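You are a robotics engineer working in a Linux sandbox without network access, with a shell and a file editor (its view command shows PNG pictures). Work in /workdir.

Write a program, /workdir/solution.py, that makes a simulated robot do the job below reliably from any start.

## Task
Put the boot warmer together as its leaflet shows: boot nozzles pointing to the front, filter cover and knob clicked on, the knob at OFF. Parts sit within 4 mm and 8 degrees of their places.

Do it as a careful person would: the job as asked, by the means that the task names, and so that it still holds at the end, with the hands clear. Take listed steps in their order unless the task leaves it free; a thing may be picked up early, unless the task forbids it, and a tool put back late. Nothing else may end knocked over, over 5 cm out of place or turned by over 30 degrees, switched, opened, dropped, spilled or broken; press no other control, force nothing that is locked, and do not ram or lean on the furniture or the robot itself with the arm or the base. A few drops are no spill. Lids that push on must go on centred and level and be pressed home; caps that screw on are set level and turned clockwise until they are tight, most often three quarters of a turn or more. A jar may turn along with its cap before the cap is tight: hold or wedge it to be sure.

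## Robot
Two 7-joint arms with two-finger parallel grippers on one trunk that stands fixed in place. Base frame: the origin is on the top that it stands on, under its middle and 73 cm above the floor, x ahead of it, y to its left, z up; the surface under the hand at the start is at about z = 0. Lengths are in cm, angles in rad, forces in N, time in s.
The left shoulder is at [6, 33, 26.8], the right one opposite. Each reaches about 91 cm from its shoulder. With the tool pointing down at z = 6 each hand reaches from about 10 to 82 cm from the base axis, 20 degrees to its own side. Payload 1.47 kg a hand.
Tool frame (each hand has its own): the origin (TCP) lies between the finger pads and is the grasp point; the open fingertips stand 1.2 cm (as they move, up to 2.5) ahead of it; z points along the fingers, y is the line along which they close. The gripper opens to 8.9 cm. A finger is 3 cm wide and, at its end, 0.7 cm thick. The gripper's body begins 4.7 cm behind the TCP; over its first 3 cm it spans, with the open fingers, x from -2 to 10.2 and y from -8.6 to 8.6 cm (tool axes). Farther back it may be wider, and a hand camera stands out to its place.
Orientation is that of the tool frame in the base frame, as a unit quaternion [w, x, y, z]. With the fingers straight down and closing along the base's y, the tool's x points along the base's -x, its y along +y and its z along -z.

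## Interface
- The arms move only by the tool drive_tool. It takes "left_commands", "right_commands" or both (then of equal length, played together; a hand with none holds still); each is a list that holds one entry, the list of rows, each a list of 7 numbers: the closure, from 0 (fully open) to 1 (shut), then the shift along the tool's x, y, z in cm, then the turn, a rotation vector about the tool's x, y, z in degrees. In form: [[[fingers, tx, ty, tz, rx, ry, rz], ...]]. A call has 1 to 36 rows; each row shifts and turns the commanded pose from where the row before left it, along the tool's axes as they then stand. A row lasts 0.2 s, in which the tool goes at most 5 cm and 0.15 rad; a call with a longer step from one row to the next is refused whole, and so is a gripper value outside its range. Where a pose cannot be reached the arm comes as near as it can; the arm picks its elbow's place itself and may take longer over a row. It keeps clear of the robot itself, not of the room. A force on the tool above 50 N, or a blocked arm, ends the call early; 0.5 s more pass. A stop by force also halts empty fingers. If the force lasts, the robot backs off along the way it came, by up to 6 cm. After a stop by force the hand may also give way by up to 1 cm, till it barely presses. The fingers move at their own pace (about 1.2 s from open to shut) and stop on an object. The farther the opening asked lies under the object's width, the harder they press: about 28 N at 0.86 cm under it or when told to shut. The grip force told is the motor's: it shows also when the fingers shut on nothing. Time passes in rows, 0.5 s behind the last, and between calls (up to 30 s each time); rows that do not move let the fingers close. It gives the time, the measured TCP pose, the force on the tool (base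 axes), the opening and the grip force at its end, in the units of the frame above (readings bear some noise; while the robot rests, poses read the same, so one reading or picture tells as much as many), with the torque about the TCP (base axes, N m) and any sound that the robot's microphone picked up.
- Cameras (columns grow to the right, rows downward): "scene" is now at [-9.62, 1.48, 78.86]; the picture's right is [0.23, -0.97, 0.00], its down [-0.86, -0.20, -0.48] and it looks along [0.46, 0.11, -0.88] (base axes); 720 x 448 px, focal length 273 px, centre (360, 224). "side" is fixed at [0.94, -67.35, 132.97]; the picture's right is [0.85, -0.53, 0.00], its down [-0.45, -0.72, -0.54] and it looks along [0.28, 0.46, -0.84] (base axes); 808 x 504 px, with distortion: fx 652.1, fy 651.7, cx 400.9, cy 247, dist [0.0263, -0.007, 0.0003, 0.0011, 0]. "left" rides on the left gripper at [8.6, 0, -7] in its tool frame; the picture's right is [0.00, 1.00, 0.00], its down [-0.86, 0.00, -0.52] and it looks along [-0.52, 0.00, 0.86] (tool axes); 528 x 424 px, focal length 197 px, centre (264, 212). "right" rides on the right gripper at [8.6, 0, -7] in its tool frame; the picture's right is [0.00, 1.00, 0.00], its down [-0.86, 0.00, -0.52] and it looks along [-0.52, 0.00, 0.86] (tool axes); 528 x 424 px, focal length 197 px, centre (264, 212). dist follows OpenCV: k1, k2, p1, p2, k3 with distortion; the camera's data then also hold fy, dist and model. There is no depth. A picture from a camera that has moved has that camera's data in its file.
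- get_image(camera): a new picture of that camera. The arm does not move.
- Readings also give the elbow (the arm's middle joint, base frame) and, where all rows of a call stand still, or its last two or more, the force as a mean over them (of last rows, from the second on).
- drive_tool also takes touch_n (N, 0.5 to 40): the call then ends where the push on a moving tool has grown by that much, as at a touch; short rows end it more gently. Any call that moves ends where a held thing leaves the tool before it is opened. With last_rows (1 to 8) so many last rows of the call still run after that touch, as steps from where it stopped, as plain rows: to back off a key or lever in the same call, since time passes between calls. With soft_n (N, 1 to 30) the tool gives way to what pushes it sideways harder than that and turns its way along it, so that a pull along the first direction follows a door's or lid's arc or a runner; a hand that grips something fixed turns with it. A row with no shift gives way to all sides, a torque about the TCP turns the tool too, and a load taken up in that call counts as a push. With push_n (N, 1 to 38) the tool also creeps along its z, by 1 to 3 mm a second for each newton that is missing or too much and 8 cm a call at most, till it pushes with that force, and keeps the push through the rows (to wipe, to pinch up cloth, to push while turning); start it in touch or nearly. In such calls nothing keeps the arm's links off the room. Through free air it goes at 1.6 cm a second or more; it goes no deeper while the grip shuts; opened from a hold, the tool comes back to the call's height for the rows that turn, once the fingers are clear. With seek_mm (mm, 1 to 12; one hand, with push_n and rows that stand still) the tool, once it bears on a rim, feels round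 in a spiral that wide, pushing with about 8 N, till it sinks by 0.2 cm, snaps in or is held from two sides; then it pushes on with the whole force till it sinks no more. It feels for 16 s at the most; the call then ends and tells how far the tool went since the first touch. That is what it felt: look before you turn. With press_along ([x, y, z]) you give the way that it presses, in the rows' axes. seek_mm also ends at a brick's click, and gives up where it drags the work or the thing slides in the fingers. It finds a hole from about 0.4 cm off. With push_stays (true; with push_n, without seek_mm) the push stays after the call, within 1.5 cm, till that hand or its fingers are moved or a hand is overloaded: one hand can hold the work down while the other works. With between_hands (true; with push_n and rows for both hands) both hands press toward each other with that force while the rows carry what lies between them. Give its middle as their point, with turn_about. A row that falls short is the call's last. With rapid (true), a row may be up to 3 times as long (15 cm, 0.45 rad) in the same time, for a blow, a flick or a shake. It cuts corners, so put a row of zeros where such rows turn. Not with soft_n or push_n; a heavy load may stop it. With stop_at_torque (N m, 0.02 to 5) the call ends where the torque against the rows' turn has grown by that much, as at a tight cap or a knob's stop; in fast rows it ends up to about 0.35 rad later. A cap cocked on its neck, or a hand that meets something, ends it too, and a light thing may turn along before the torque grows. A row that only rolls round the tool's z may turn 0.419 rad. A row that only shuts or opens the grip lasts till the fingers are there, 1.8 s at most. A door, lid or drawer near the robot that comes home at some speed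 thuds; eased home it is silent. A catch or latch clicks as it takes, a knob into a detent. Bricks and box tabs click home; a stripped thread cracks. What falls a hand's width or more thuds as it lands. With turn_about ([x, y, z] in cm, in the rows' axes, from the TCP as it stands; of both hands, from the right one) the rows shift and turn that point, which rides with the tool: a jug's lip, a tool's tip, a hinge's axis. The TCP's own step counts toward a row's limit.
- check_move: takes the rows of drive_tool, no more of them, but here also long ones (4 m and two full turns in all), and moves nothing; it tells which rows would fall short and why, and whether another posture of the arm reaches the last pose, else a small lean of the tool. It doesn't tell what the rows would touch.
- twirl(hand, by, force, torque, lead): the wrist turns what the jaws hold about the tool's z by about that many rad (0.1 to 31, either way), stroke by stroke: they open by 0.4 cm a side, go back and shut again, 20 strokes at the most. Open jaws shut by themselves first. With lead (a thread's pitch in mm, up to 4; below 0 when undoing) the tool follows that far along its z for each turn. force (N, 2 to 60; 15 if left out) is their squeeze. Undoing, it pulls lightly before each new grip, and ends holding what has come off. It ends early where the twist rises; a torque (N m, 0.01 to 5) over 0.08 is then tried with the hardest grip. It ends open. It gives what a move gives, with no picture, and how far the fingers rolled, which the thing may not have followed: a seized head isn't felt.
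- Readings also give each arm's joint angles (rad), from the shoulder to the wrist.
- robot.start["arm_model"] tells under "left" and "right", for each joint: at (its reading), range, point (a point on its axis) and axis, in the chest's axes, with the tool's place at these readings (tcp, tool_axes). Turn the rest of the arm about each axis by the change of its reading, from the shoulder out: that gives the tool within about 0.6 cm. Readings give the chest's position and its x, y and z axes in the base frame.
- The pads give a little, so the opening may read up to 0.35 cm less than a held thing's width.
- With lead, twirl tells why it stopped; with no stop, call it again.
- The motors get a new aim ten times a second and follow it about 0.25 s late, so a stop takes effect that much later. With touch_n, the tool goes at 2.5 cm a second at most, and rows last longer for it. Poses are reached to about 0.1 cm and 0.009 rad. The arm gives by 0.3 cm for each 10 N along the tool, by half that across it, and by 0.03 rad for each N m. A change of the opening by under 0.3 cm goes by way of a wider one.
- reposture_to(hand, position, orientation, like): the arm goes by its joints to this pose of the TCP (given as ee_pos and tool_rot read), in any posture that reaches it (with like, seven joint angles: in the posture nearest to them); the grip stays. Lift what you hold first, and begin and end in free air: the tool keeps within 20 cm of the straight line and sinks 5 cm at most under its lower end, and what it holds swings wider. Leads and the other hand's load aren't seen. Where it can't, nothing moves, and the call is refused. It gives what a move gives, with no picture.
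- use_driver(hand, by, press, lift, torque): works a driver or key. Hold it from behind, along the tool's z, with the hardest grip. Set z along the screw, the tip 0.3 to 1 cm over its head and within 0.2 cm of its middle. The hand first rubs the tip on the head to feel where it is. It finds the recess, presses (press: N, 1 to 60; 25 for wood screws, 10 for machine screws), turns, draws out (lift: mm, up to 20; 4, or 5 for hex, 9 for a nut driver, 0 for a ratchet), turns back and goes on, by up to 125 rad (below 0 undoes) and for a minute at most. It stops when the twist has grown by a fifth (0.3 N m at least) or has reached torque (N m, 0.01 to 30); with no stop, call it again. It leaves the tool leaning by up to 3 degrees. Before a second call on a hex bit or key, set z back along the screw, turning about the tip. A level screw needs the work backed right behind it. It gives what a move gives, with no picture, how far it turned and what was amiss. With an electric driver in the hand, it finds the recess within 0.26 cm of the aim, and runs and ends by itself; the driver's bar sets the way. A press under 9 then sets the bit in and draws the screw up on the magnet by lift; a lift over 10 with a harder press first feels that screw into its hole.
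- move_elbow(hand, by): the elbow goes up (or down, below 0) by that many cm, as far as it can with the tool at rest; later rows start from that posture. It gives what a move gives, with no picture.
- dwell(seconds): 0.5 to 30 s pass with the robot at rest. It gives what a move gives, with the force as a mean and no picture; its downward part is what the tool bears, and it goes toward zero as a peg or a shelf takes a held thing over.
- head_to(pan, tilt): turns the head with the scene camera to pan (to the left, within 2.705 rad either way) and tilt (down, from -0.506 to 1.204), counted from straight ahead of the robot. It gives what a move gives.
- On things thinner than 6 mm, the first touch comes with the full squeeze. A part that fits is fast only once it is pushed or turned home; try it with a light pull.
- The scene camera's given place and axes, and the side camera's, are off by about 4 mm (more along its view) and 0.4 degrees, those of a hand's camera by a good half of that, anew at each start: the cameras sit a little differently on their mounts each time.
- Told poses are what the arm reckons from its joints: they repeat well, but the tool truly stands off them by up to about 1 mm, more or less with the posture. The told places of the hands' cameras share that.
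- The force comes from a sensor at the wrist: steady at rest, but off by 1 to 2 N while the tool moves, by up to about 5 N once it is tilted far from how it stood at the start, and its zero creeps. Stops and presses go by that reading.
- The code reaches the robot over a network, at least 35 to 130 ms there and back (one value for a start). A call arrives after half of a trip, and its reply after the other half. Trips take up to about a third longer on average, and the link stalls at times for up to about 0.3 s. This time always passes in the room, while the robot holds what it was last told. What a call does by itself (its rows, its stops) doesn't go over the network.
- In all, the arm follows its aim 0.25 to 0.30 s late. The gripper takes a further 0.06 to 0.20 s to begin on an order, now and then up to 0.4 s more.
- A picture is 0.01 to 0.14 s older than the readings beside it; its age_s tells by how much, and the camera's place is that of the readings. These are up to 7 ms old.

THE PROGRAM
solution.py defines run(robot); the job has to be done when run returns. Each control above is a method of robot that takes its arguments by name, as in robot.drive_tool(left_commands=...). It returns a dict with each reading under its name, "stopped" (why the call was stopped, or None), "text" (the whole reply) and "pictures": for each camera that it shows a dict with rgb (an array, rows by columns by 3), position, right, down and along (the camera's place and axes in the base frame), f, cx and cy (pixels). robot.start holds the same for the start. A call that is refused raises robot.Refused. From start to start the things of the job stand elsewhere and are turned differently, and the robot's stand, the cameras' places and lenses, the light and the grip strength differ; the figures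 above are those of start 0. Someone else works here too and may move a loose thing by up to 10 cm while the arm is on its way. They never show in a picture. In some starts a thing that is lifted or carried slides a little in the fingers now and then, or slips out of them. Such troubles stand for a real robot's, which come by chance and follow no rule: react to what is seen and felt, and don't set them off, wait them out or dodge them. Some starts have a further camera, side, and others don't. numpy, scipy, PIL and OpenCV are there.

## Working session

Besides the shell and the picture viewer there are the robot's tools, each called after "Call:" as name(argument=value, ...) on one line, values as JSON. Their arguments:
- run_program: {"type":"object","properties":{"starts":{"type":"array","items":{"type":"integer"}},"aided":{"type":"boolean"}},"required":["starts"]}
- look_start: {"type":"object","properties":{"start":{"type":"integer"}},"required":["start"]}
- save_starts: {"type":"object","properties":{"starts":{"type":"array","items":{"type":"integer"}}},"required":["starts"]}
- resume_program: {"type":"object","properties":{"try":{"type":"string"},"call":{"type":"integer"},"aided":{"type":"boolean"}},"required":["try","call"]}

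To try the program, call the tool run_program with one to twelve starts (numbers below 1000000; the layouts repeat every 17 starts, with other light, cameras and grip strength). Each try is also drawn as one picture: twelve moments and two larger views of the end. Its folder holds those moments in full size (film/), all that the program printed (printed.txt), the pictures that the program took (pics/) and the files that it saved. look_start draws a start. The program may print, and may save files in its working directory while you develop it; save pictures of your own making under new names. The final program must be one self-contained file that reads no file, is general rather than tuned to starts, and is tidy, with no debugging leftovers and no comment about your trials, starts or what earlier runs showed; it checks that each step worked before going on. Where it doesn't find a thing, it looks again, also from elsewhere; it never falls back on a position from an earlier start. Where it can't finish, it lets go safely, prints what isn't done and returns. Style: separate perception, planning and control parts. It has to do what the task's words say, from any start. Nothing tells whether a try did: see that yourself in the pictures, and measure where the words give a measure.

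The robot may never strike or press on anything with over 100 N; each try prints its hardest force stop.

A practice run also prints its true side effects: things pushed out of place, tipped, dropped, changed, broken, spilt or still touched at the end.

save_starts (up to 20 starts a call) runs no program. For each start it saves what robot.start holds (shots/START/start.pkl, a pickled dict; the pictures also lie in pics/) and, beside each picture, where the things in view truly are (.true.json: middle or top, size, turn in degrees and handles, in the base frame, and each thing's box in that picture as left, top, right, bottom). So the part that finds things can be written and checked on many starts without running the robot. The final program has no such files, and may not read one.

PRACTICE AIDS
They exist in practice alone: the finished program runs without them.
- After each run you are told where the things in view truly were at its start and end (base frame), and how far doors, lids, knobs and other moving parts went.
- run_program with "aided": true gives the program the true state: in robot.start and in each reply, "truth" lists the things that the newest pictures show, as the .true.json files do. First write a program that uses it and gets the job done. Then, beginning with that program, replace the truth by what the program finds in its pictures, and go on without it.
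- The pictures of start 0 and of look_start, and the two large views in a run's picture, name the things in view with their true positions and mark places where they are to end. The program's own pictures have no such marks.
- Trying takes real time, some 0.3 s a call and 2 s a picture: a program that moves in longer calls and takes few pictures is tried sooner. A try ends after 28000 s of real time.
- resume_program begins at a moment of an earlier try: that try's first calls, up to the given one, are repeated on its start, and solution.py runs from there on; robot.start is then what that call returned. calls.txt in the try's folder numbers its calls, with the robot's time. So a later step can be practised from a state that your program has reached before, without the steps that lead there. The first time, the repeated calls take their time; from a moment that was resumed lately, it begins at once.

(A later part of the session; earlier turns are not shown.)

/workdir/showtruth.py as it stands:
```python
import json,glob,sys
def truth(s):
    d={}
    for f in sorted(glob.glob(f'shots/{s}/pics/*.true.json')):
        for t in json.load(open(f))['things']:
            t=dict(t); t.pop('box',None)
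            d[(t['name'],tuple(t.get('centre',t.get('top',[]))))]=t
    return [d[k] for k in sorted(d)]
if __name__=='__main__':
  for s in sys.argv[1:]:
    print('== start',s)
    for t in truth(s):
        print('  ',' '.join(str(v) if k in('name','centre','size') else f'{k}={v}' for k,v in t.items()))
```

```bash
cd /workdir; cat dev/mini.py dev/kin.py dev/mont.py; cat showtruth2.py; cat solution.py | head -120
```

```text
import numpy as np, pickle
from scipy.spatial.transform import Rotation as Rot
def quat_R(q): return Rot.from_quat([q[1],q[2],q[3],q[0]]).as_matrix()
def R_quat(R):
    x,y,z,w=Rot.from_matrix(R).as_quat(); return [float(w),float(x),float(y),float(z)]
DOWN=np.diag([-1.,1.,-1.])
def Rz(d): return Rot.from_euler('z',d,degrees=True).as_matrix()
def Ry(d): return Rot.from_euler('y',d,degrees=True).as_matrix()
def Rx(d): return Rot.from_euler('x',d,degrees=True).as_matrix()
class Bot:
    def __init__(s,robot):
        s.r=robot; s.last=robot.start; s.grip={'left':0.,'right':0.}; s.shots=[]
    def pose(s,h): return np.array(s.last[h+'_ee_pos'],float),quat_R(s.last[h+'_tool_rot'])
    def rows(s,h,wps,step=4.5,ang=0.14,g=None):
        p,R=s.pose(h); g=s.grip[h] if g is None else g; rows=[]
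        for p1,R1 in wps:
            p1=np.array(p1,float); R1=R if R1 is None else R1
            rv=Rot.from_matrix(R.T@R1).as_rotvec()
            n=max(1,int(np.ceil(max(np.linalg.norm(p1-p)/step,np.linalg.norm(rv)/ang))))
            d=(p1-p)/n; dR=Rot.from_rotvec(rv/n).as_matrix()
            for i in range(n):
                rows.append([g,*map(float,R.T@d),*map(float,np.degrees(rv/n))]); R=R@dR
            p=p1
        return rows
    def drive(s,h,rows,**k):
        for i in range(0,len(rows),36):
            s.last=s.r.drive_tool(**{h+'_commands':[rows[i:i+36]]},**k)
            if s.last['stopped']: print('STOP',s.last['stopped']); break
        return s.last
    def go(s,h,p,R=None,step=4.5,**k):
        r=s.drive(h,s.rows(h,[(p,R)],step),**k)
        q,Q=s.pose(h); print(h,'go',np.round(p,2),'err',np.round(q-p,2),None if R is None else np.round(np.degrees(Rot.from_matrix(Q@R.T).as_rotvec()),2),'F',r[h+'_wrist_force'],'t',r['time'])
        return r
    def fingers(s,h,g):
        s.grip[h]=g; r=s.drive(h,[[g,0,0,0,0,0,0]]); print(h,'grip',g,r[h+'_finger_gap'],r[h+'_gripper_force']); return r
    def shot(s,h,name):
        r=s.r.get_image(camera=h); p=r['pictures'][h]
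        pickle.dump(dict(pic=p,pose=s.pose(h) if h in('left','right') else None,truth=r.get('truth')),open(name+'.pkl','wb'))
        return r
CAM_T=np.array([8.6,0,-7.])
def look_pose(target,dist,az,el,lead=12.):
    """Tool pose whose camera sits dist from the target (azimuth az, elevation el), seeing it lead degrees off the tool's z."""
    d=-np.array([np.cos(np.radians(el))*np.cos(np.radians(az)),np.cos(np.radians(el))*np.sin(np.radians(az)),np.sin(np.radians(el))])
    c=np.array(target,float)-dist*d
    R=Rz(az-180)@Ry(-(90-el-lead))@DOWN
    return c-R@CAM_T,R
class Kin:
    def __init__(s,m,chest):
        s.q0=np.array(m['at']); r=np.array(m['range']); s.lo,s.hi=r[:,0],r[:,1]
        s.pt=np.array(m['point'])+chest; s.ax=np.array(m['axis']); s.ax/=np.linalg.norm(s.ax,axis=1)[:,None]
        s.tcp=np.array(m['tcp'])+chest; s.R0=Rot.from_matrix(np.array(m['tool_axes']).T).as_matrix()
    def fk(s,q):
        R=np.eye(3); t=np.zeros(3); P=[];A=[]
        for i in range(7):
            P.append(R@s.pt[i]+t); A.append(R@s.ax[i])
            Ri=Rot.from_rotvec(s.ax[i]*(q[i]-s.q0[i])).as_matrix()
            t=t+R@(s.pt[i]-Ri@s.pt[i]); R=R@Ri
        return R@s.tcp+t,R@s.R0,np.array(P),np.array(A)
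    def ik(s,p,R,q,it=150,w=np.array([0,0,1.,0,0,0,0])):
        q=np.array(q,float)
        for k in range(it):
            t,Q,P,A=s.fk(q)
            e=np.r_[(p-t)/30,Rot.from_matrix(R@Q.T).as_rotvec()]
            J=np.vstack([np.cross(A,t-P).T/30,A.T])
            Jp=J.T@np.linalg.inv(J@J.T+1e-3*np.eye(6))
            d=Jp@e+((np.eye(7)-Jp@J)@(-0.3*w*q) if k<it-20 else 0)
            q=np.clip(q+d*min(1,0.3/(np.abs(d).max()+1e-9)),s.lo+0.05,s.hi-0.05)
        return q,np.linalg.norm(e)
    def best(s,p,R):
        out=[]
        h=np.arctan2(p[1]-s.pt[0][1],p[0]-s.pt[0][0])*s.ax[0][2]
        for q7 in (-2,0,2):
          for q5 in (0,1.5,-1.5):
            q,e=s.ik(np.array(p,float),R,[h,0,0,1.3,q5,1.3,q7],60)
            if e<3e-3: out.append((abs(q[2])+0.3*abs(q[4])+0.1*abs(q[6]),list(q)))
        return np.array(min(out)[1]) if out else None
def repost(b,h,p,R,q=None):
    K=Kin(b.r.start['arm_model'][h],np.array(b.r.start['chest position']))
    q=K.best(p,R) if q is None else q
    try:
        b.last=r=b.r.reposture_to(hand=h,position=[float(v) for v in p],orientation=R_quat(R),like=[float(v) for v in q])
    except b.r.Refused as e:
        print('REFUSED',h,p,e); return None
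    t,Q=b.pose(h)
    print(h,'repost',np.round(p,1),'err',np.round(t-p,2),np.round(np.degrees(Rot.from_matrix(Q@R.T).as_rotvec()),2),'dq',np.round(r[h+'_joint angles']-q,2),'t',r['time'],r['stopped'])
    return r
import pickle,numpy as np,cv2,sys
# usage: mont.py out scale cols files...
out,sc,cols=sys.argv[1],float(sys.argv[2]),int(sys.argv[3])
ims=[]
for f in sys.argv[4:]:
    crop=None
    if ':' in f: f,c=f.split(':'); crop=[int(v) for v in c.split(',')]
    im=pickle.load(open(f,'rb'))['pic']['rgb'][:,:,::-1] if f.endswith('pkl') else cv2.imread(f)
    if crop: im=im[crop[1]:crop[3],crop[0]:crop[2]]
    im=cv2.resize(im,None,fx=sc,fy=sc,interpolation=cv2.INTER_CUBIC)
    cv2.putText(im,f.split('/')[-1],(4,14),0,0.45,(0,255,255),1)
    ims.append(im)
H=max(i.shape[0] for i in ims); W=max(i.shape[1] for i in ims)
ims=[cv2.copyMakeBorder(i,0,H-i.shape[0],0,W-i.shape[1],0) for i in ims]
while len(ims)%cols: ims.append(np.zeros_like(ims[0]))
cv2.imwrite(out,np.vstack([np.hstack(ims[j:j+cols]) for j in range(0,len(ims),cols)]))
from showtruth import truth
import sys
ab={'air filter':'filt','boot nozzle':'noz','boot tube':'BT','boot warmer base':'base','boot warmer board':'board','drip trough':'trough','filter cover':'cover','glove paddle':'pad','glove tube':'GT','timer knob':'knob'}
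for s in sys.argv[1:]:
    print(s,'|',' '.join(f"{ab.get(t['name'],t['name'])}({t['centre'][0]:.0f},{t['centre'][1]:.0f},{t['centre'][2]:.1f};{t['yaw']:.0f}{'' if t['tilt']==0 else ',T%d'%t['tilt']})" for t in truth(s) if t['name']!='boot warmer board'))
import numpy as np, pickle
from scipy.spatial.transform import Rotation as Rot
def quat_R(q): return Rot.from_quat([q[1],q[2],q[3],q[0]]).as_matrix()
def R_quat(R):
    x,y,z,w=Rot.from_matrix(R).as_quat(); return [float(w),float(x),float(y),float(z)]
DOWN=np.diag([-1.,1.,-1.])
def Rz(d): return Rot.from_euler('z',d,degrees=True).as_matrix()
def Ry(d): return Rot.from_euler('y',d,degrees=True).as_matrix()
def Rx(d): return Rot.from_euler('x',d,degrees=True).as_matrix()
class Bot:
    def __init__(s,robot):
        s.r=robot; s.last=robot.start; s.grip={'left':0.,'right':0.}; s.shots=[]
    def pose(s,h): return np.array(s.last[h+'_ee_pos'],float),quat_R(s.last[h+'_tool_rot'])
    def rows(s,h,wps,step=4.5,ang=0.14,g=None):
        p,R=s.pose(h); g=s.grip[h] if g is None else g; rows=[]
        for p1,R1 in wps:
            p1=np.array(p1,float); R1=R if R1 is None else R1
            rv=Rot.from_matrix(R.T@R1).as_rotvec()
            n=max(1,int(np.ceil(max(np.linalg.norm(p1-p)/step,np.linalg.norm(rv)/ang))))
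            d=(p1-p)/n; dR=Rot.from_rotvec(rv/n).as_matrix()
            for i in range(n):
                rows.append([g,*map(float,R.T@d),*map(float,np.degrees(rv/n))]); R=R@dR
            p=p1
        return rows
    def drive(s,h,rows,**k):
        for i in range(0,len(rows),36):
            s.last=s.r.drive_tool(**{h+'_commands':[rows[i:i+36]]},**k)
            if s.last['stopped']: print('STOP',s.last['stopped']); break
        return s.last
    def go(s,h,p,R=None,step=4.5,**k):
        r=s.drive(h,s.rows(h,[(p,R)],step),**k)
        q,Q=s.pose(h); print(h,'go',np.round(p,2),'err',np.round(q-p,2),None if R is None else np.round(np.degrees(Rot.from_matrix(Q@R.T).as_rotvec()),2),'F',r[h+'_wrist_force'],'t',r['time'])
        return r
    def fingers(s,h,g):
        s.grip[h]=g; r=s.drive(h,[[g,0,0,0,0,0,0]]); print(h,'grip',g,r[h+'_finger_gap'],r[h+'_gripper_force']); return r
    def shot(s,h,name):
        r=s.r.get_image(camera=h); p=r['pictures'][h]
        pickle.dump(dict(pic=p,pose=s.pose(h) if h in('left','right') else None,truth=r.get('truth')),open(name+'.pkl','wb'))
        return r
CAM_T=np.array([8.6,0,-7.])
def look_pose(target,dist,az,el,lead=12.):
    """Tool pose whose camera sits dist from the target (azimuth az, elevation el), seeing it lead degrees off the tool's z."""
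    d=-np.array([np.cos(np.radians(el))*np.cos(np.radians(az)),np.cos(np.radians(el))*np.sin(np.radians(az)),np.sin(np.radians(el))])
    c=np.array(target,float)-dist*d
    R=Rz(az-180)@Ry(-(90-el-lead))@DOWN
    return c-R@CAM_T,R
class Kin:
    def __init__(s,m,chest):
        s.q0=np.array(m['at']); r=np.array(m['range']); s.lo,s.hi=r[:,0],r[:,1]
        s.pt=np.array(m['point'])+chest; s.ax=np.array(m['axis']); s.ax/=np.linalg.norm(s.ax,axis=1)[:,None]
        s.tcp=np.array(m['tcp'])+chest; s.R0=Rot.from_matrix(np.array(m['tool_axes']).T).as_matrix()
    def fk(s,q):
        R=np.eye(3); t=np.zeros(3); P=[];A=[]
        for i in range(7):
            P.append(R@s.pt[i]+t); A.append(R@s.ax[i])
            Ri=Rot.from_rotvec(s.ax[i]*(q[i]-s.q0[i])).as_matrix()
            t=t+R@(s.pt[i]-Ri@s.pt[i]); R=R@Ri
        return R@s.tcp+t,R@s.R0,np.array(P),np.array(A)
    def ik(s,p,R,q,it=150,w=np.array([0,0,1.,0,0,0,0])):
        q=np.array(q,float)
        for k in range(it):
            t,Q,P,A=s.fk(q)
            e=np.r_[(p-t)/30,Rot.from_matrix(R@Q.T).as_rotvec()]
            J=np.vstack([np.cross(A,t-P).T/30,A.T])
            Jp=J.T@np.linalg.inv(J@J.T+1e-3*np.eye(6))
            d=Jp@e+((np.eye(7)-Jp@J)@(-0.3*w*q) if k<it-20 else 0)
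            q=np.clip(q+d*min(1,0.3/(np.abs(d).max()+1e-9)),s.lo+0.05,s.hi-0.05)
        return q,np.linalg.norm(e)
    def best(s,p,R):
        out=[]
        h=np.arctan2(p[1]-s.pt[0][1],p[0]-s.pt[0][0])*s.ax[0][2]
        for q7 in (-2,0,2):
          for q5 in (0,1.5,-1.5):
            q,e=s.ik(np.array(p,float),R,[h,0,0,1.3,q5,1.3,q7],60)
            if e<3e-3: out.append((abs(q[2])+0.3*abs(q[4])+0.1*abs(q[6]),list(q)))
        return np.array(min(out)[1]) if out else None
def repost(b,h,p,R,q=None):
    K=Kin(b.r.start['arm_model'][h],np.array(b.r.start['chest position']))
    q=K.best(p,R) if q is None else q
    try:
        b.last=r=b.r.reposture_to(hand=h,position=[float(v) for v in p],orientation=R_quat(R),like=[float(v) for v in q])
    except b.r.Refused as e:
        print('REFUSED',h,p,e); return None
    t,Q=b.pose(h)
    print(h,'repost',np.round(p,1),'err',np.round(t-p,2),np.round(np.degrees(Rot.from_matrix(Q@R.T).as_rotvec()),2),'dq',np.round(r[h+'_joint angles']-q,2),'t',r['time'],r['stopped'])
    return r
class Bot2(Bot):
    def __init__(s,r):
        super().__init__(r); s.cmd={h:Bot.pose(s,h) for h in('left','right')}
    def meas(s,h): return Bot.pose(s,h)
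    def go(s,h,p,R,step=4.5,quiet=False,**k):
        s.pose=lambda hh:s.cmd[hh]
        rows=s.rows(h,[(p,R)],step); del s.pose
        r=s.drive(h,rows,**k); q,Q=s.meas(h)
        s.cmd[h]=(q,Q) if r['stopped'] else (np.array(p,float),R)
        if not quiet: print(h,'go',np.round(p,2),'err',np.round(q-p,2),np.round(np.degrees(Rot.from_matrix(Q@R.T).as_rotvec()),2),'F',r[h+'_wrist_force'],r[h+'_wrist_torque'],'t',r['time'],extra(r))
        return r
    def rep(s,h,p,R):
        r=repost(s,h,p,R)
        if r is None: s.go(h,p,R)
        s.cmd[h]=(np.array(p,float),R)
    def push(s,h,n,**k):
        p0=s.meas(h)[0]; r=s.drive(h,[[s.grip[h],0,0,0,0,0,0]]*n,**k); s.cmd[h]=s.meas(h)
        print(h,'push',k,'moved',np.round(s.meas(h)[0]-p0,2),'at',s.meas(h)[0],'F',r[h+'_wrist_force'],r[h+'_wrist_torque'],'t',r['time'],extra(r)); return r
KEYS=None
def extra(r): return {k:v for k,v in r.items() if not k.startswith(('left_','right_','chest','head','text','time','pictures','truth','stopped')) and 'joints allow' not in k}
def tip(g): return np.sqrt(5.5**2-(g/2-0.9)**2)-3
def run(robot):
    b=Bot2(robot); B=np.array([34.4,2.0])
    b.rep('right',[38,-36,36],Rz(180)@DOWN)
    jobs=[('left','gt',(34.1,28.6,10.8),202,3,3.0,(1,12.2),270,8.2+9.6,2.2,(0,0),5),
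     ('left','pad',(32.8,21.3,10.7),119,1.8,3.5,(1,12.2),270,15.6+9.5,2.2,(0.2,0),5),
     ('left','filter',(27.4,36.5,6.2),90,1.4,1.1,(-0.5,4.2),90,8.6+5,4.2,(0,0),5),
     ('left','cover',(27.4,25,3.4),90,3,1.6,(-0.5,4.2),90,10.2+2.2,2.0,(0,0),25),
     ('right','knob',(26.7,-39.2,3.1),205,2.6,1.3,(-0.5,-5.2),180,9.3+1.9,1.1,(0,0),25),
     ('right','trough',(22.5,-26.5,3.6),146,4.4,1.1,(-6.8,0),90,8.2+2.4,1.2,(0,0),5),
     ('right','bt1',(46.5,-18.3,12),151,4.2,3.0,(6.6,-5.2),180,8.2+10.8,2.2,(0.25,0.15),10),
     ('right','bt2',(46.8,-32.4,12),196,4.2,3.0,(6.6,-5.2),180,16.8+10.8,2.2,(0.1,0.1),10),
     ('right','noz',(39.5,-37,8.2),180,4.6,2.8,(6.1,-5.2),180,25.4+7,2.2,(0,0),10)]
    for h,name,(x,y,top),yaw,w,dep,dst,dyaw,etop,travel,off,force in jobs:
```

```bash
cd /workdir; python showtruth2.py $(seq 0 16); cat showtruth.py; cat runs/006_start0/printed.txt | cut -c1-260 | head -150
```

```text
0 | filt(27,36,3.7;-90) noz(38,-37,4.7;-90) noz(38,41,4.7;-90) BT(35,55,2.1;162,T90) BT(46,-18,6.6;61) BT(47,-32,6.6;-164) BT(52,32,6.6;-54) base(34,2,5.3;-90) trough(22,-26,2.4;-34) cover(27,25,2.3;-90) pad(33,21,6.0;-61) pad(65,-37,1.3;-103,T96) GT(34,29,6.0;112) GT(58,-22,4.8;78) knob(27,-39,2.2;-65)
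1 | filt(27,26,3.7;-90) noz(38,-47,4.7;-90) noz(38,31,4.7;-90) BT(36,-61,2.1;-2,T90) BT(48,13,6.6;-26) BT(49,-30,6.6;31) BT(50,-6,6.6;-174) base(34,-8,5.3;-90) trough(22,-38,2.4;-148) cover(29,15,2.3;-113) pad(29,38,4.8;32) pad(50,-19,6.0;61) GT(19,-28,4.8;-50) GT(36,11,6.0;-157) knob(28,-51,2.2;120)
2 | filt(27,36,3.7;-90) noz(38,-37,4.7;-90) noz(38,41,4.7;-90) BT(19,-9,5.4;-152) BT(38,-46,5.4;-18) BT(49,24,6.6;-70) BT(58,34,5.4;-13) base(34,2,5.3;-90) trough(27,-25,2.4;-90) cover(28,23,2.3;-141) pad(17,26,4.8;117) pad(44,-18,6.0;-48) GT(20,-24,4.8;98) GT(51,15,6.0;92) knob(27,-39,2.2;-65)
3 | filt(27,46,3.7;-90) noz(38,-27,4.7;-90) noz(38,51,4.7;-90) BT(27,-36,5.4;152) BT(34,-20,6.6;-79) BT(46,38,6.6;-15) BT(63,48,2.1;106,T90) base(34,12,5.3;-90) trough(19,-4,1.9;-84,T14) dryer ball(36,-55,2.6;-35,T4) cover(27,35,2.3;-90) pad(19,36,4.8;77) pad(60,-23,1.3;-98,T96) GT(15,26,1.5;-95,T90) GT(52,-3,6.0;82) knob(26,-28,2.2;112)
4 | filt(27,36,3.7;-90) noz(38,-37,4.7;-90) noz(38,41,4.7;-90) BT(32,-24,6.6;-23) BT(35,30,6.6;-61) BT(48,-15,6.6;-81) BT(49,14,6.6;131) base(34,2,5.3;-90) trough(18,-23,2.1;163,T5) cover(28,20,2.3;-178) pad(18,17,4.8;-54) pad(53,-25,6.0;-120) GT(22,40,6.0;-123) GT(47,-33,6.0;-117) knob(30,-39,2.2;-117)
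5 | filt(29,25,3.7;-136) noz(38,-47,4.7;-90) noz(38,31,4.7;-90) BT(49,-20,6.6;29) BT(50,3,6.6;-157) BT(50,32,6.6;72) BT(57,-34,5.4;-93) base(34,-8,5.3;-90) trough(25,-34,2.4;-171) cover(29,13,2.3;114) pad(18,-45,4.8;89) pad(19,3,4.8;-52) GT(17,-25,4.8;-146) GT(18,10,4.8;59) knob(27,-49,2.2;-65)
6 | filt(27,36,3.7;-90) noz(38,-37,4.7;-90) noz(38,41,4.7;-90) BT(11,21,2.1;-168,T90) BT(46,32,6.6;-126) BT(49,-29,6.6;13) BT(50,-36,6.6;-149) base(34,2,5.3;-90) trough(17,-19,1.2;90) cover(27,25,2.3;-90) pad(26,52,1.3;-3,T96) pad(26,-20,6.0;-124) GT(22,33,6.0;-116) GT(57,-34,4.8;119) knob(27,-39,2.2;-65)
7 | filt(27,36,3.7;-90) noz(38,-37,4.7;-90) noz(38,41,4.7;-90) BT(44,-28,6.6;-53) BT(48,39,6.6;141) BT(50,16,6.6;-114) BT(52,-27,6.6;-5) base(34,2,5.3;-90) trough(22,-25,2.4;-55) cover(29,24,2.3;-123) pad(48,8,6.0;171) pad(53,-37,6.0;147) GT(26,-47,4.8;-44) GT(57,38,4.8;-106) knob(29,-41,2.2;-94)
8 | filt(27,33,3.7;83) noz(38,-42,4.7;-90) noz(38,36,4.7;-90) BT(34,17,6.6;0) BT(46,-32,6.6;38) BT(51,-7,6.6;-14) BT(51,15,6.6;-79) base(34,-3,5.3;-90) boot warmer leaflet(65,-3,13.3;-90) trough(23,-29,2.4;33) cover(27,20,2.3;-90) pad(33,44,4.8;-65) pad(59,-35,1.3;68,T96) GT(35,27,6.0;14) GT(48,-13,6.0;-95) knob(27,-44,2.2;-65)
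9 | filt(27,46,3.7;-90) noz(38,51,4.7;-90) BT(12,-24,2.1;-93,T90) BT(50,15,6.6;-3) BT(56,40,5.4;-92) BT(58,-15,5.4;-162) trough(17,-12,2.0;144,T5) dryer ball(36,-55,2.6;-35,T4) cover(27,35,2.3;-90) pad(36,58,4.8;21) pad(50,-7,6.0;-178) GT(34,43,6.0;-179) GT(34,-16,6.0;167) knob(27,-29,2.2;-65)
10 | filt(27,26,3.7;-90) noz(38,-47,4.7;-90) noz(38,31,4.7;-90) BT(18,18,5.4;56) BT(45,22,6.6;154) BT(48,-52,6.6;-129) BT(58,-36,5.4;-62) base(34,-8,5.3;-90) trough(27,-35,2.4;-90) cover(27,15,2.3;-90) pad(34,-33,6.0;147) pad(47,31,6.0;-19) GT(20,-37,4.8;-23) GT(53,25,6.0;-13) knob(27,-49,2.2;-65)
11 | filt(27,36,3.7;-90) noz(38,-37,4.7;-90) noz(38,41,4.7;-90) BT(25,-24,6.6;-163) BT(32,-45,5.4;4) BT(44,22,6.6;-91) BT(53,37,6.6;-26) base(34,2,5.3;-90) boot warmer leaflet(65,2,13.3;-90) trough(19,-41,2.1;-124,T8) cover(27,25,2.3;-90) pad(30,54,1.3;-23,T96) pad(33,-21,6.0;-100) GT(17,-4,4.8;-117) GT(35,24,6.0;-15) knob(30,-40,2.2;172)
12 | filt(27,16,3.7;-90) noz(38,-57,4.7;-90) noz(38,21,4.7;-90) BT(11,-6,2.1;112,T90) BT(47,-62,6.6;170) BT(50,21,6.6;31) BT(50,-30,6.6;97) base(34,-18,5.3;-90) trough(18,-51,2.1;15,T5) cover(27,5,2.3;-90) pad(17,-28,4.8;-89) pad(34,6,6.0;-168) GT(22,21,6.0;170) GT(33,-37,6.0;-67) knob(27,-59,2.2;-65)
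13 | filt(27,46,3.7;-90) noz(38,-27,4.7;-90) noz(38,51,4.7;-90) BT(48,26,6.6;170) BT(49,0,6.6;-135) BT(49,-14,6.6;167) BT(50,50,6.6;160) base(34,12,5.3;-90) boot warmer leaflet(65,12,13.3;-90) trough(19,-19,2.1;-162,T6) cover(27,35,2.3;-90) pad(17,-2,4.8;11) pad(43,44,6.0;-94) GT(18,32,4.8;-11) GT(19,12,4.8;-132) knob(29,-31,2.2;50)
14 | filt(27,36,3.7;-90) noz(38,-37,4.7;-90) noz(38,41,4.7;-90) BT(18,-18,5.4;-92) BT(18,25,5.4;141) BT(49,10,6.6;65) BT(50,-0,6.6;-7) base(34,2,5.3;-90) trough(27,-25,2.4;-90) cover(27,25,2.3;-90) pad(50,-22,6.0;85) pad(57,37,4.8;53) GT(42,32,6.0;170) GT(56,-32,4.8;-82) knob(27,-41,2.2;47)
15 | filt(27,26,3.7;-90) noz(38,-47,4.7;-90) noz(38,31,4.7;-90) BT(18,-44,5.4;121) BT(35,40,5.4;5) BT(35,-56,5.4;-169) BT(50,-7,6.6;83) base(34,-8,5.3;-90) trough(27,-35,2.4;-90) cover(27,15,2.3;-90) pad(47,-38,6.0;-81) pad(64,16,1.3;102,T96) GT(16,-27,1.5;124,T90) GT(17,20,4.8;-154) knob(30,-49,2.2;151)
16 | filt(27,32,3.7;-90) noz(38,-42,4.7;-90) noz(38,36,4.7;-90) BT(48,-26,6.6;61) BT(49,-46,6.6;-178) BT(50,34,6.6;71) BT(50,12,6.6;-69) base(34,-3,5.3;-90) trough(18,-37,1.2;-93) cover(26,20,2.3;40) pad(24,39,6.0;-120) pad(36,-35,6.0;-145) GT(33,-51,4.8;-49) GT(34,44,4.8;-48) knob(27,-44,2.2;-65)
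import json,glob,sys
def truth(s):
    d={}
    for f in sorted(glob.glob(f'shots/{s}/pics/*.true.json')):
        for t in json.load(open(f))['things']:
            t=dict(t); t.pop('box',None)
            d[(t['name'],tuple(t.get('centre',t.get('top',[]))))]=t
    return [d[k] for k in sorted(d)]
if __name__=='__main__':
  for s in sys.argv[1:]:
    print('== start',s)
    for t in truth(s):
        print('  ',' '.join(str(v) if k in('name','centre','size') else f'{k}={v}' for k,v in t.items()))
right repost [ 38 -36  36] err [0.03 0.01 0.01] [0.23 0.11 0.23] dq [ 0.01  0.   -0.01 -0.    0.    0.   -0.  ] t 3.6 None
===== gt
left repost [34.1 28.6 24. ] err [ 0.03 -0.01  0.01] [ 0.25 -0.07  0.15] dq [-0.    0.    0.01 -0.   -0.   -0.    0.01] t 7.8 None
left grip 0.4825646794150732 4.58 0.1
left go [34.1  28.6  10.27] err [-0.06  0.   -0.04] [0.   0.   0.15] F [-0.1, -0.1, 0.0] [0.01, -0.01, 0.0] t 13.0 {}
left grip 1 2.97 27.9
left repost [35.4 14.2 27. ] err [ 0.06  0.01 -0.02] [ 0.08  0.08 -0.16] dq [-0.04  0.    0.03 -0.    0.02  0.   -0.02] t 18.4 None
left go [35.4  14.2  18.27] err [-0.06 -0.01 -0.01] [ 0.    0.   -0.16] F [0.0, 0.0, -0.2] [0.01, 0.02, 0.0] t 19.4 {}
left go [35.43 14.2  18.27] err [ 0.    0.03 -0.04] [ 0.08  0.08 -0.16] F [0.0, -0.1, -0.2] [0.02, 0.0, 0.0] t 20.3 {}
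left go [35.46 14.2  18.27] err [-0.04  0.02 -0.04] [ 0.08  0.08 -0.32] F [0.0, -0.1, -0.3] [0.02, 0.01, 0.0] t 21.1 {}
left go [35.49 14.2  18.27] err [-0.07  0.02 -0.04] [ 0.08  0.08 -0.32] F [0.0, -0.2, -0.2] [0.04, 0.01, 0.0] t 21.9 {}
left go [35.52 14.2  18.27] err [ 0.02  0.06 -0.03] [ 0.08  0.08 -0.16] F [-0.1, -0.1, -0.5] [0.01, -0.01, 0.0] t 22.8 {}
left go [35.4  14.2  18.27] err [-0.03  0.02 -0.02] [ 0.08  0.08 -0.32] F [0.1, -0.1, -0.2] [0.01, 0.02, 0.0] t 23.6 {}
left go [35.4  14.2  18.27] err [-0.01  0.03 -0.02] [ 0.08  0.08 -0.32] F [0.1, 0.0, -0.4] [0.01, 0.01, 0.0] t 24.4 {}
left go [35.4  14.2  18.27] err [-0.01  0.03 -0.02] [ 0.08  0.08 -0.32] F [0.1, -0.1, -0.4] [0.01, 0.02, 0.0] t 25.2 {}
left go [35.4  14.2  14.87] err [ 0.04 -0.01  0.15] [ 0.08  0.08 -0.16] F [-0.4, 0.0, 2.5] [0.06, 0.01, 0.01] t 28.6 {}
sunk 2.247174773134656
left push {'push_n': 5} moved [ 0.01 -0.01  0.  ] at [35.45 14.18 15.02] F [-1.4, 0.6, 4.9] [0.08, 0.07, 0.02] t 30.8 {}
sunk 2.247174773134656
left grip 0.5275590551181102 4.17 0.0
[35.43 14.19 15.01]
[('glove tube', [35.4, 14.2, 10.8], 180.0, 0, [6.0, 15.6])]
===== pad
left repost [32.8 21.3 24. ] err [-0.02 -0.03 -0.04] [-0.06 -0.1   0.07] dq [ 0. -0. -0.  0.  0. -0.  0.] t 38.8 None
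left grip 0.6175478065241844 3.36 0.1
left go [32.8 21.3  9.7] err [-0.04 -0.01  0.05] [-0.06 -0.1   0.07] F [-0.1, 0.0, 0.2] [0.0, -0.01, 0.0] t 43.9 {}
left grip 1 1.78 27.9
left repost [35.6 14.2 33. ] err [-0.04  0.02 -0.01] [0.   0.16 0.  ] dq [-0.04  0.    0.03 -0.    0.02  0.   -0.02] t 51.1 None
left go [35.6 14.2 25.1] err [-0.03  0.01  0.04] [0.   0.16 0.  ] F [-0.1, 0.2, -0.2] [-0.04, 0.0, -0.01] t 52.1 {}
left go [35.6 14.2 21.7] err [ 0.   -0.03  0.24] [0.08 0.24 0.  ] F [-1.4, 0.6, 3.9] [0.05, 0.12, 0.01] t 55.6 {}
sunk 2.16
left push {'push_n': 5} moved [ 0.   -0.02  0.  ] at [35.6  14.15 21.94] F [-1.5, 0.8, 4.5] [0.08, 0.15, 0.02] t 57.8 {}
sunk 2.16
left grip 0.6625421822272216 3.01 0.0
[35.58 14.16 21.94]
[('glove tube', [35.4, 14.2, 10.8], -180.0, 0, [6.0, 15.6]), ('glove paddle', [35.5, 14.2, 18.2], 90.0, 0, [13.4, 22.9])]
===== filter
left repost [27.4 36.5 24. ] err [-0.01  0.04 -0.03] [-0.24 -0.08  0.16] dq [-0.01  0.    0.01  0.    0.01 -0.   -0.01] t 66.9 None
left grip 0.6625421822272216 3.01 0.2
left go [27.4 36.5  7.6] err [-0.05  0.04  0.  ] [-0.16  0.    0.16] F [0.0, 0.1, -0.1] [-0.03, 0.0, 0.0] t 70.8 {}
left grip 1 1.4 27.5
left repost [33.9  6.2 27. ] err [ 0.21 -0.17  0.73] [ 0.32 -0.81  0.08] dq [-0.02  0.    0.02 -0.02 -0.01  0.02  0.01] t 75.9 None
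left go [33.9  6.2 16. ] err [-0.18 -0.41  0.19] [ 0.16 -0.16 -0.08] F [-1.6, -4.4, 3.1] [0.1, -0.03, 0.04] t 77.1 {}
STOP stopped in row 9 (left hand): the force on the tool changed by as much as was asked; the commanded pose now lies on the row's line, as far along as the tool got
left go [33.9  6.2 10.6] err [-0.08 -0.57  4.03] [-0.   -0.32 -0.16] F [-0.2, -0.4, 0.1] [0.01, 0.0, 0.02] t 79.5 {}
sunk 0.36636243346451636
STOP stopped in row 3 (left hand): it sank and bears again, or is held from two sides; the commanded pose is now the measured one
left push {'push_n': 10, 'seek_mm': 4} moved [-0.12 -0.1  -3.37] at [33.7   5.53 11.26] F [-0.9, 0.1, 1.1] [0.03, 0.0, 0.02] t 85.3 {'the left tool went since the first touch': [-0.11, 0.0, -0.63]}
sunk 3.7363624334645174
left push {'push_n': 5} moved [ 0.09 -0.06 -0.01] at [33.79  5.47 11.25] F [-1.3, 0.7, 4.7] [0.13, 0.0, 0.03] t 87.5 {}
sunk 3.746362433464517
left grip 0.7075365579302588 2.59 0.0
[33.78  5.47 11.26]
[]
===== cover
left repost [27.4 25.  24. ] err [0.02 0.04 0.01] [ 0.24 -0.24  0.32] dq [ 0.01 -0.   -0.01  0.   -0.01 -0.    0.01] t 93.3 None
left grip 0.4825646794150732 4.58 0.2
left go [27.4  25.    4.27] err [ 0.01 -0.02  0.01] [ 0.24 -0.08 -0.16] F [0.1, 0.1, 0.1] [-0.02, 0.02, 0.01] t 98.0 {}
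left grip 1 3.01 27.6
left repost [33.9  6.2 27. ] err [ 0.01 -0.06  0.  ] [ 0.08  0.08 -0.16] dq [-0.02  0.    0.02 -0.    0.01  0.   -0.  ] t 103.0 None
left go [33.9   6.2  14.27] err [ 0.26 -0.34  1.44] [-0.97  0.   -0.32] F [-4.3, 3.8, 25.9] [-0.22, 0.37, -0.1] t 104.2 {}
STOP stopped in row 3 (left hand): the force on the tool changed by as much as was asked; the commanded pose now lies on the row's line, as far along as the tool got
left go [33.9   6.2  11.07] err [ 0.29 -0.39  4.29] [-0.89  0.08 -0.32] F [0.0, 0.1, -0.1] [-0.03, 0.02, 0.01] t 105.6 {}
sunk -2.092825226865342
left push {'push_n': 25, 'seek_mm': 4} moved [-0.22  0.42 -0.24] at [33.97  6.23 15.12] F [1.1, -0.6, 7.7] [0.02, -0.01, -0.02] t 122.9 {'the left tool went since the first touch': [-0.35, 0.49, -0.21]}
sunk -1.8528252268653418
left push {'push_n': 25} moved [ 0.18  0.   -0.02] at [34.15  6.23 15.1 ] F [-2.0, 7.8, 25.5] [0.18, 0.06, -0.06] t 125.1 {}
sunk -1.8328252268653422
STOP stopped in row 2 (left hand): the force on the tool changed by as much as was asked; the commanded pose now lies on the row's line, as far along as the tool got
left go [34.15  6.23 15.8 ] err [-0.03  0.02 -0.65] [ 0.08 -0.08  0.  ] F [0.1, 0.0, 0.7] [-0.01, 0.01, -0.01] t 126.3 {}
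left push {'push_n': 25} moved [ 0.21 -0.07 -0.04] at [34.33  6.18 15.11] F [-4.2, 9.7, 24.1] [0.17, 0.24, -0.14] t 128.5 {}
left grip 0.5275590551181102 4.2 0.0
[34.32  6.2  15.15]
[('filter cover', [34.3, 6.0, 15.2], -92.0, 73, [10.9, 19.4])]
===== knob
left repost [38 36 36] err [-0.07  0.02 -0.01] [-0.11  0.11 -0.11] dq [ 0. -0. -0.  0.  0.  0. -0.] t 135.0 None
right repost [ 26.7 -39.2  24. ] err [-0.04 -0.03 -0.04] [ 0.02 -0.11  0.29] dq [ 0.01 -0.   -0.01  0.   -0.   -0.   -0.  ] t 136.8 None
right grip 0.5275590551181102 4.2 0.1
right go [ 26.7  -39.2    4.29] err [-0.04  0.04  0.02] [ 0.11  0.02 -0.04] F [-0.2, 0.0, -0.2] [-0.02, -0.05, 0.01] t 141.9 {}
right grip 1 3.08 27.8
right repost [33.9 -3.2 27. ] err [-0.04  0.03 -0.02] [ 0.23 -0.11  0.34] dq [-0.04 -0.    0.03  0.    0.01 -0.01 -0.01] t 148.0 None
right go [33.9  -3.2  13.39] err [-0.03  0.   -0.04] [ 0.11 -0.23  0.34] F [-0.3, -0.3, -0.3] [0.03, -0.07, 0.01] t 149.4 {}
STOP stopped in row 4 (right hand): the force on the tool changed by as much as was asked; the commanded pose now lies on the row's line, as far along as the tool got
right go [33.9  -3.2  11.09] err [0.01 0.1  1.99] [ 0.23 -0.23  0.34] F [-0.3, -0.7, 1.1] [0.07, -0.05, 0.0] t 150.9 {}
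sunk -0.6945647392390075
STOP stopped in row 3 (right hand): it sank and bears again, or is held from two sides; the commanded pose is now the measured one
right push {'push_n': 25, 'seek_mm': 4} moved [-0.11 -0.39 -2.13] at [33.8  -3.49 10.95] F [-0.2, -0.7, 0.9] [0.04, -0.03, 0.01] t 162.3 {'the right tool went since the first touch': [-0.22, -0.34, -2.09]}
sunk 1.4354352607609933
right push {'push_n': 25} moved [ 0.19  0.19 -0.27] at [33.99 -3.3  10.68] F [-3.6, -6.1, 23.5] [-0.15, 0.11, 0.05] t 164.5 {}
sunk 1.7054352607609928
STOP stopped in row 2 (right hand): the force on the tool changed by as much as was asked; the commanded pose now lies on the row's line, as far along as the tool got
right go [33.99 -3.3  11.38] err [-0.14 -0.04 -0.69] [0.11 0.   0.  ] F [-0.5, 2.5, -0.1] [0.07, -0.06, 0.0] t 165.6 {}
right push {'push_n': 25} moved [ 0.05  0.03 -0.02] at [33.9  -3.31 10.67] F [-7.3, -6.1, 25.3] [-0.24, 0.17, 0.02] t 167.8 {}
right grip 0.5725534308211474 3.74 0.2
[33.88 -3.33 10.61]
[('timer knob', [33.6, -3.5, 9.2], -90.0, 0, [8.2, 10.1]), ('boot warmer base', [33.9, -1.7, 5.3], -90.0, 0, [1.2, 9.3])]
===== trough
right repost [ 22.5 -26.5  24. ] err [-0.02 -0.02  0.04] [ 0.3  -0.21 -0.08] dq [-0.03 -0.    0.01  0.    0.02 -0.   -0.02] t 173.6 None
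right grip 0.3250843644544432 5.98 0.1
right go [ 22.5  -26.5    4.84] err [0.02 0.   0.03] [-0.11  0.03  0.06] F [-0.2, -0.2, -0.1] [0.01, -0.04, 0.01] t 179.3 {}
right grip 1 4.41 27.4
right repost [27.6  2.  27. ] err [ 0.01  0.01 -0.08] [0.08 0.24 0.16] dq [-0.04  0.    0.03 -0.    0.01 -0.   -0.01] t 185.3 None
right go [27.6   2.   12.84] err [0.   0.02 0.05] [0.08 0.08 0.16] F [-0.4, -0.2, -0.2] [0.02, -0.08, 0.0] t 186.7 {}
STOP stopped in row 6 (right hand): the force on the tool changed by as much as was asked; the commanded pose now lies on the row's line, as far along as the tool got
right go [27.6   2.   10.44] err [0.   0.   1.43] [0.08 0.08 0.16] F [-0.2, -0.4, 0.1] [0.07, -0.04, -0.01] t 188.5 {}
sunk -0.025844313645045247
right push {'push_n': 10, 'seek_mm': 4} moved [ 0.15  0.06 -0.05] at [27.75  2.06 11.82] F [-0.5, 2.0, 7.0] [0.09, -0.01, -0.05] t 205.8 {'the right tool went since the first touch': [0.11, -0.01, -0.01]}
sunk 0.024155686354953687
right push {'push_n': 5} moved [-0.03 -0.09  0.01] at [27.72  1.97 11.83] F [-0.5, 1.0, 4.6] [0.14, 0.02, 0.0] t 208.0 {}
sunk 0.0141556863549539
right grip 0.3700787401574803 5.6 0.1
[27.72  1.96 11.83]
[('drip trough', [27.7, 2.0, 9.4], -90.0, 0, [8.2, 10.6])]
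===== bt1
right repost [ 46.5 -18.3  24. ] err [ 0.01 -0.03  0.03] [-0.03 -0.11 -0.18] dq [ 0.05 -0.   -0.05  0.   -0.01 -0.    0.01] t 215.2 None
right grip 0.34758155230596177 5.81 0.1
right go [ 46.5  -18.3   11.37] err [0.01 0.01 0.  ] [-0.03 -0.11 -0.18] F [-0.2, -0.4, -0.2] [0.04, -0.04, 0.01] t 220.3 {}
right grip 1 4.17 27.4
right repost [41.2 -3.1 27. ] err [ 0.   -0.11  0.03] [ 0.11  0.23 -0.11] dq [-0.16 -0.    0.15  0.    0.01  0.   -0.01] t 225.7 None
right go [41.25 -3.05 19.37] err [-0.03  0.03 -0.03] [ 0.11  0.23 -0.11] F [-0.3, -0.2, -0.6] [0.01, -0.06, 0.0] t 227.5 {}
STOP stopped in row 7 (right hand): the force on the tool changed by as much as was asked; the commanded pose now lies on the row's line, as far along as the tool got
right go [41.25 -3.05 15.97] err [0.03 0.05 2.39] [ 0.11  0.11 -0.11] F [-0.4, -0.2, 0.4] [-0.02, -0.08, 0.01] t 229.6 {}
sunk 0.007494760127855216
right push {'push_n': 10, 'seek_mm': 4} moved [ 0.01  0.17 -0.01] at [41.29 -2.83 18.35] F [0.5, -0.9, 7.2] [-0.05, -0.09, 0.0] t 246.8 {'the right tool went since the first touch': [-0.04, 0.14, -0.01]}
sunk 0.017494760127853226
right push {'push_n': 10} moved [0.01 0.   0.  ] at [41.3  -2.83 18.35] F [-1.3, -1.4, 10.1] [-0.09, 0.13, 0.01] t 249.0 {}
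sunk 0.017494760127853226
right grip 0.3925759280089989 5.35 0.1
[41.28 -2.83 18.35]
[('boot tube', [41.3, -2.8, 13.6], 90.0, 0, [8.2, 19.0])]
===== bt2
right repost [ 46.8 -32.4  24. ] err [ 0.   -0.02  0.03] [0.  0.  0.1] dq [ 0.01  0.   -0.01 -0.   -0.    0.    0.  ] t 254.4 None
right grip 0.34758155230596177 5.77 0.0
right go [ 46.8  -32.4   11.37] err [0.04 0.   0.03] [-0.02  0.11  0.1 ] F [-0.2, -0.3, -0.1] [0.03, -0.05, 0.02] t 259.1 {}
right grip 1 4.17 27.3
right repost [41.1 -3.1 33. ] err [ 0.05 -0.08 -0.01] [ 0.23 -0.    0.11] dq [-0.08 -0.    0.07  0.    0.01 -0.   -0.01] t 265.4 None
right go [41.1  -3.1  27.97] err [0.15 0.04 1.1 ] [-0.   -0.34  0.11] F [-1.9, -1.7, 17.3] [-0.38, 0.19, -0.01] t 266.4 {}
STOP stopped in row 3 (right hand): the force on the tool changed by as much as was asked; the commanded pose now lies on the row's line, as far along as the tool got
right go [41.1  -3.1  24.57] err [0.11 0.04 4.5 ] [ 0.11 -0.11  0.11] F [-0.3, -0.6, 1.5] [-0.05, -0.06, 0.01] t 267.7 {}
sunk -2.102505239872144
STOP stopped in row 3 (right hand): it sank and bears again, or is held from two sides; the commanded pose is now the measured one
right push {'push_n': 10, 'seek_mm': 4} moved [ 0.1   0.25 -2.15] at [41.31 -2.81 26.92] F [-0.2, -0.4, 0.6] [0.05, -0.08, 0.01] t 276.7 {'the right tool went since the first touch': [0.12, 0.29, -2.15]}
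sunk 0.04749476012785436
right push {'push_n': 10} moved [ 0.1   0.06 -0.01] at [41.41 -2.75 26.91] F [-1.9, -1.9, 8.8] [-0.13, 0.13, 0.01] t 278.9 {}
sunk 0.057494760127855926
right grip 0.3925759280089989 5.39 0.1
[41.39 -2.77 26.91]
[('boot tube', [41.2, -2.9, 13.6], 90.0, 0, [8.2, 19.0]), ('boot tube', [41.2, -2.8, 22.2], -180.0, 0, [16.8, 27.6])]
===== noz
right repost [ 39.5 -37.   24. ] err [-0.02  0.05  0.  ] [0.34 0.23 0.11] dq [ 0.01  0.   -0.01 -0.    0.    0.   -0.  ] t 287.1 None
```

View /workdir/start0/pics/000_side.png

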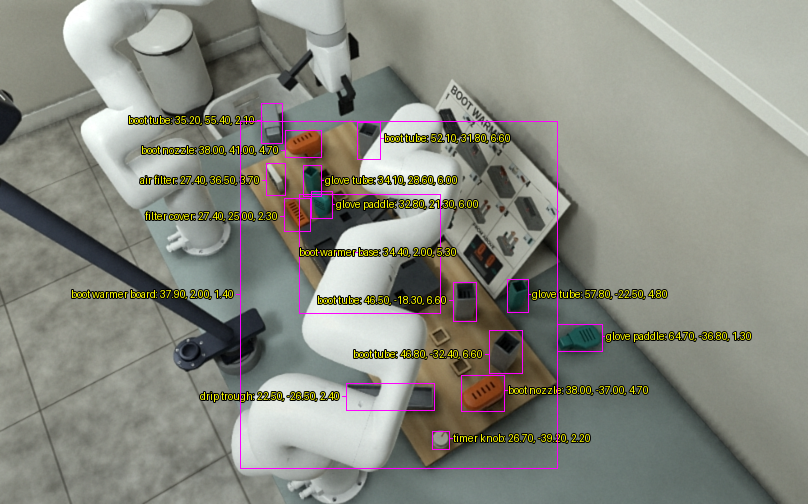

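```bash
cd /workdir; ls runs/003_start0 runs/004_start0 runs/005_start0 | head -150; ls shots/0 shots/0/pics; cat shots/0/pics/*left.true.json | head -50
```

```text
runs/003_start0:
base0.pkl
base1.pkl
base2.pkl
base3.pkl
calls.txt
film
film.png
l0.pkl
leaf0.pkl
leaf1.pkl
leaf2.pkl
leaf3.pkl
leaf4.pkl
pics
printed.txt
r0.pkl
solution.py

runs/004_start0:
base0.pkl
base1.pkl
base10.pkl
base2.pkl
base3.pkl
base4.pkl
base5.pkl
base6.pkl
base7.pkl
base8.pkl
base9.pkl
calls.txt
film
film.png
l0.pkl
l1.pkl
l10.pkl
l2.pkl
l3.pkl
l4.pkl
l5.pkl
l6.pkl
l7.pkl
l8.pkl
l9.pkl
leaf0.pkl
leaf1.pkl
leaf2.pkl
leaf3.pkl
leaf4.pkl
leaf5.pkl
pics
printed.txt
r0.pkl
r1.pkl
r2.pkl
r3.pkl
r4.pkl
r5.pkl
r6.pkl
r7.pkl
r8.pkl
r9.pkl
solution.py

runs/005_start0:
bt_0.pkl
bt_1.pkl
bt_2.pkl
bt_3.pkl
bt_4.pkl
bt_held.pkl
bt_pre.pkl
calls.txt
cover_0.pkl
cover_1.pkl
cover_2.pkl
cover_3.pkl
cover_4.pkl
cover_held.pkl
cover_pre.pkl
film
film.png
filter_0.pkl
filter_1.pkl
filter_2.pkl
filter_3.pkl
filter_4.pkl
filter_held.pkl
filter_pre.pkl
gt_0.pkl
gt_1.pkl
gt_2.pkl
gt_3.pkl
gt_4.pkl
gt_held.pkl
gt_pre.pkl
knob_0.pkl
knob_1.pkl
knob_2.pkl
knob_3.pkl
knob_4.pkl
knob_held.pkl
knob_pre.pkl
noz_0.pkl
noz_1.pkl
noz_2.pkl
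noz_3.pkl
noz_4.pkl
noz_held.pkl
noz_pre.pkl
pad_0.pkl
pad_1.pkl
pad_2.pkl
pad_3.pkl
pad_4.pkl
pad_held.pkl
pad_pre.pkl
pics
printed.txt
solution.py
trough_0.pkl
trough_1.pkl
trough_2.pkl
trough_3.pkl
trough_4.pkl
trough_held.pkl
trough_pre.pkl
shots/0:
pics
start.pkl

shots/0/pics:
000_left.json
000_left.png
000_left.true.json
000_right.json
000_right.png
000_right.true.json
000_scene.json
000_scene.png
000_scene.true.json
000_side.json
000_side.png
000_side.true.json
{"time_s": 0.0, "things": [{"name": "boot tube", "centre": [35.2, 55.4, 2.1], "size": [4.2, 4.2, 10.8], "yaw": 162.0, "tilt": 90, "foot_top_z": [0.0, 4.2], "box": [399, 94, 471, 136]}, {"name": "boot tube", "centre": [46.5, -18.3, 6.6], "size": [4.2, 4.2, 10.8], "yaw": 61.0, "tilt": 0, "foot_top_z": [1.2, 12.0], "box": [22, 158, 91, 200]}, {"name": "boot tube", "centre": [52.1, 31.8, 6.6], "size": [4.2, 4.2, 10.8], "yaw": -54.0, "tilt": 0, "foot_top_z": [1.2, 12.0], "box": [291, 182, 324, 225]}, {"name": "boot tube", "centre": [46.8, -32.4, 6.6], "size": [4.2, 4.2, 10.8], "yaw": -164.0, "tilt": 0, "foot_top_z": [1.2, 12.0], "box": [0, 160, 30, 187]}, {"name": "boot nozzle", "centre": [38.0, 41.0, 4.7], "size": [4.6, 9.4, 7.0], "yaw": -90.0, "tilt": 0, "foot_top_z": [1.2, 8.2], "box": [343, 103, 383, 159]}, {"name": "glove tube", "centre": [34.1, 28.6, 6.0], "size": [3.0, 3.0, 9.6], "yaw": 112.0, "tilt": 0, "foot_top_z": [1.2, 10.8], "box": [286, 96, 313, 123]}, {"name": "glove paddle", "centre": [32.8, 21.3, 6.0], "size": [5.2, 3.0, 9.5], "yaw": -61.0, "tilt": 0, "foot_top_z": [1.2, 10.7], "box": [240, 87, 270, 112]}, {"name": "boot nozzle", "centre": [38.0, -37.0, 4.7], "size": [4.6, 9.4, 7.0], "yaw": -90.0, "tilt": 0, "foot_top_z": [1.2, 8.2]}, {"name": "glove tube", "centre": [57.8, -22.5, 4.8], "size":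 [3.0, 3.0, 9.6], "yaw": 78.0, "tilt": 0, "foot_top_z": [0.0, 9.6], "box": [49, 204, 94, 235]}, {"name": "glove paddle", "centre": [64.7, -36.8, 1.3], "size": [5.2, 3.0, 9.5], "yaw": -103.0, "tilt": 96, "foot_top_z": [-0.7, 3.3], "box": [31, 216, 62, 245]}, {"name": "air filter", "centre": [27.4, 36.5, 3.7], "size": [6.6, 1.4, 5.0], "yaw": -90.0, "tilt": 0, "foot_top_z": [1.2, 6.2], "box": [323, 54, 375, 69]}, {"name": "drip trough", "centre": [22.5, -26.5, 2.4], "size": [18.0, 4.4, 2.4], "yaw": -34.0, "tilt": 0, "foot_top_z": [1.2, 3.6]}, {"name": "filter cover", "centre": [27.4, 25.0, 2.3], "size": [8.2, 3.0, 2.2], "yaw": -90.0, "tilt": 0, "foot_top_z": [1.2, 3.4], "box": [253, 50, 303, 74]}, {"name": "timer knob", "centre": [26.7, -39.2, 2.2], "size": [3.1, 2.9, 1.9], "yaw": -65.0, "tilt": 0, "foot_top_z": [1.2, 3.1]}, {"name": "boot warmer base", "centre": [34.4, 2.0, 5.3], "size": [30.0, 20.0, 8.1], "yaw": -90.0, "tilt": 0, "foot_top_z": [1.2, 9.3], "box": [11, 29, 237, 169]}, {"name": "boot warmer board", "centre": [37.9, 2.0, 1.4], "size": [88.0, 33.0, 2.8], "yaw": -90.0, "tilt": 0, "foot_top_z": [0.0, 2.8], "box": [0, 16, 407, 199]}]}
```

```bash
cd /workdir; python dev/mont.py /tmp/m.png 0.62 6 $(for i in 0 1 2 3 4 5 6 7 8; do ls shots/$i/pics/*left.png shots/$i/pics/*right.png; done); python dev/mont.py /tmp/m2.png 0.62 6 $(for i in 9 10 11 12 13 14 15 16; do ls shots/$i/pics/*left.png shots/$i/pics/*right.png; done)
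```

```text
(no output)
```

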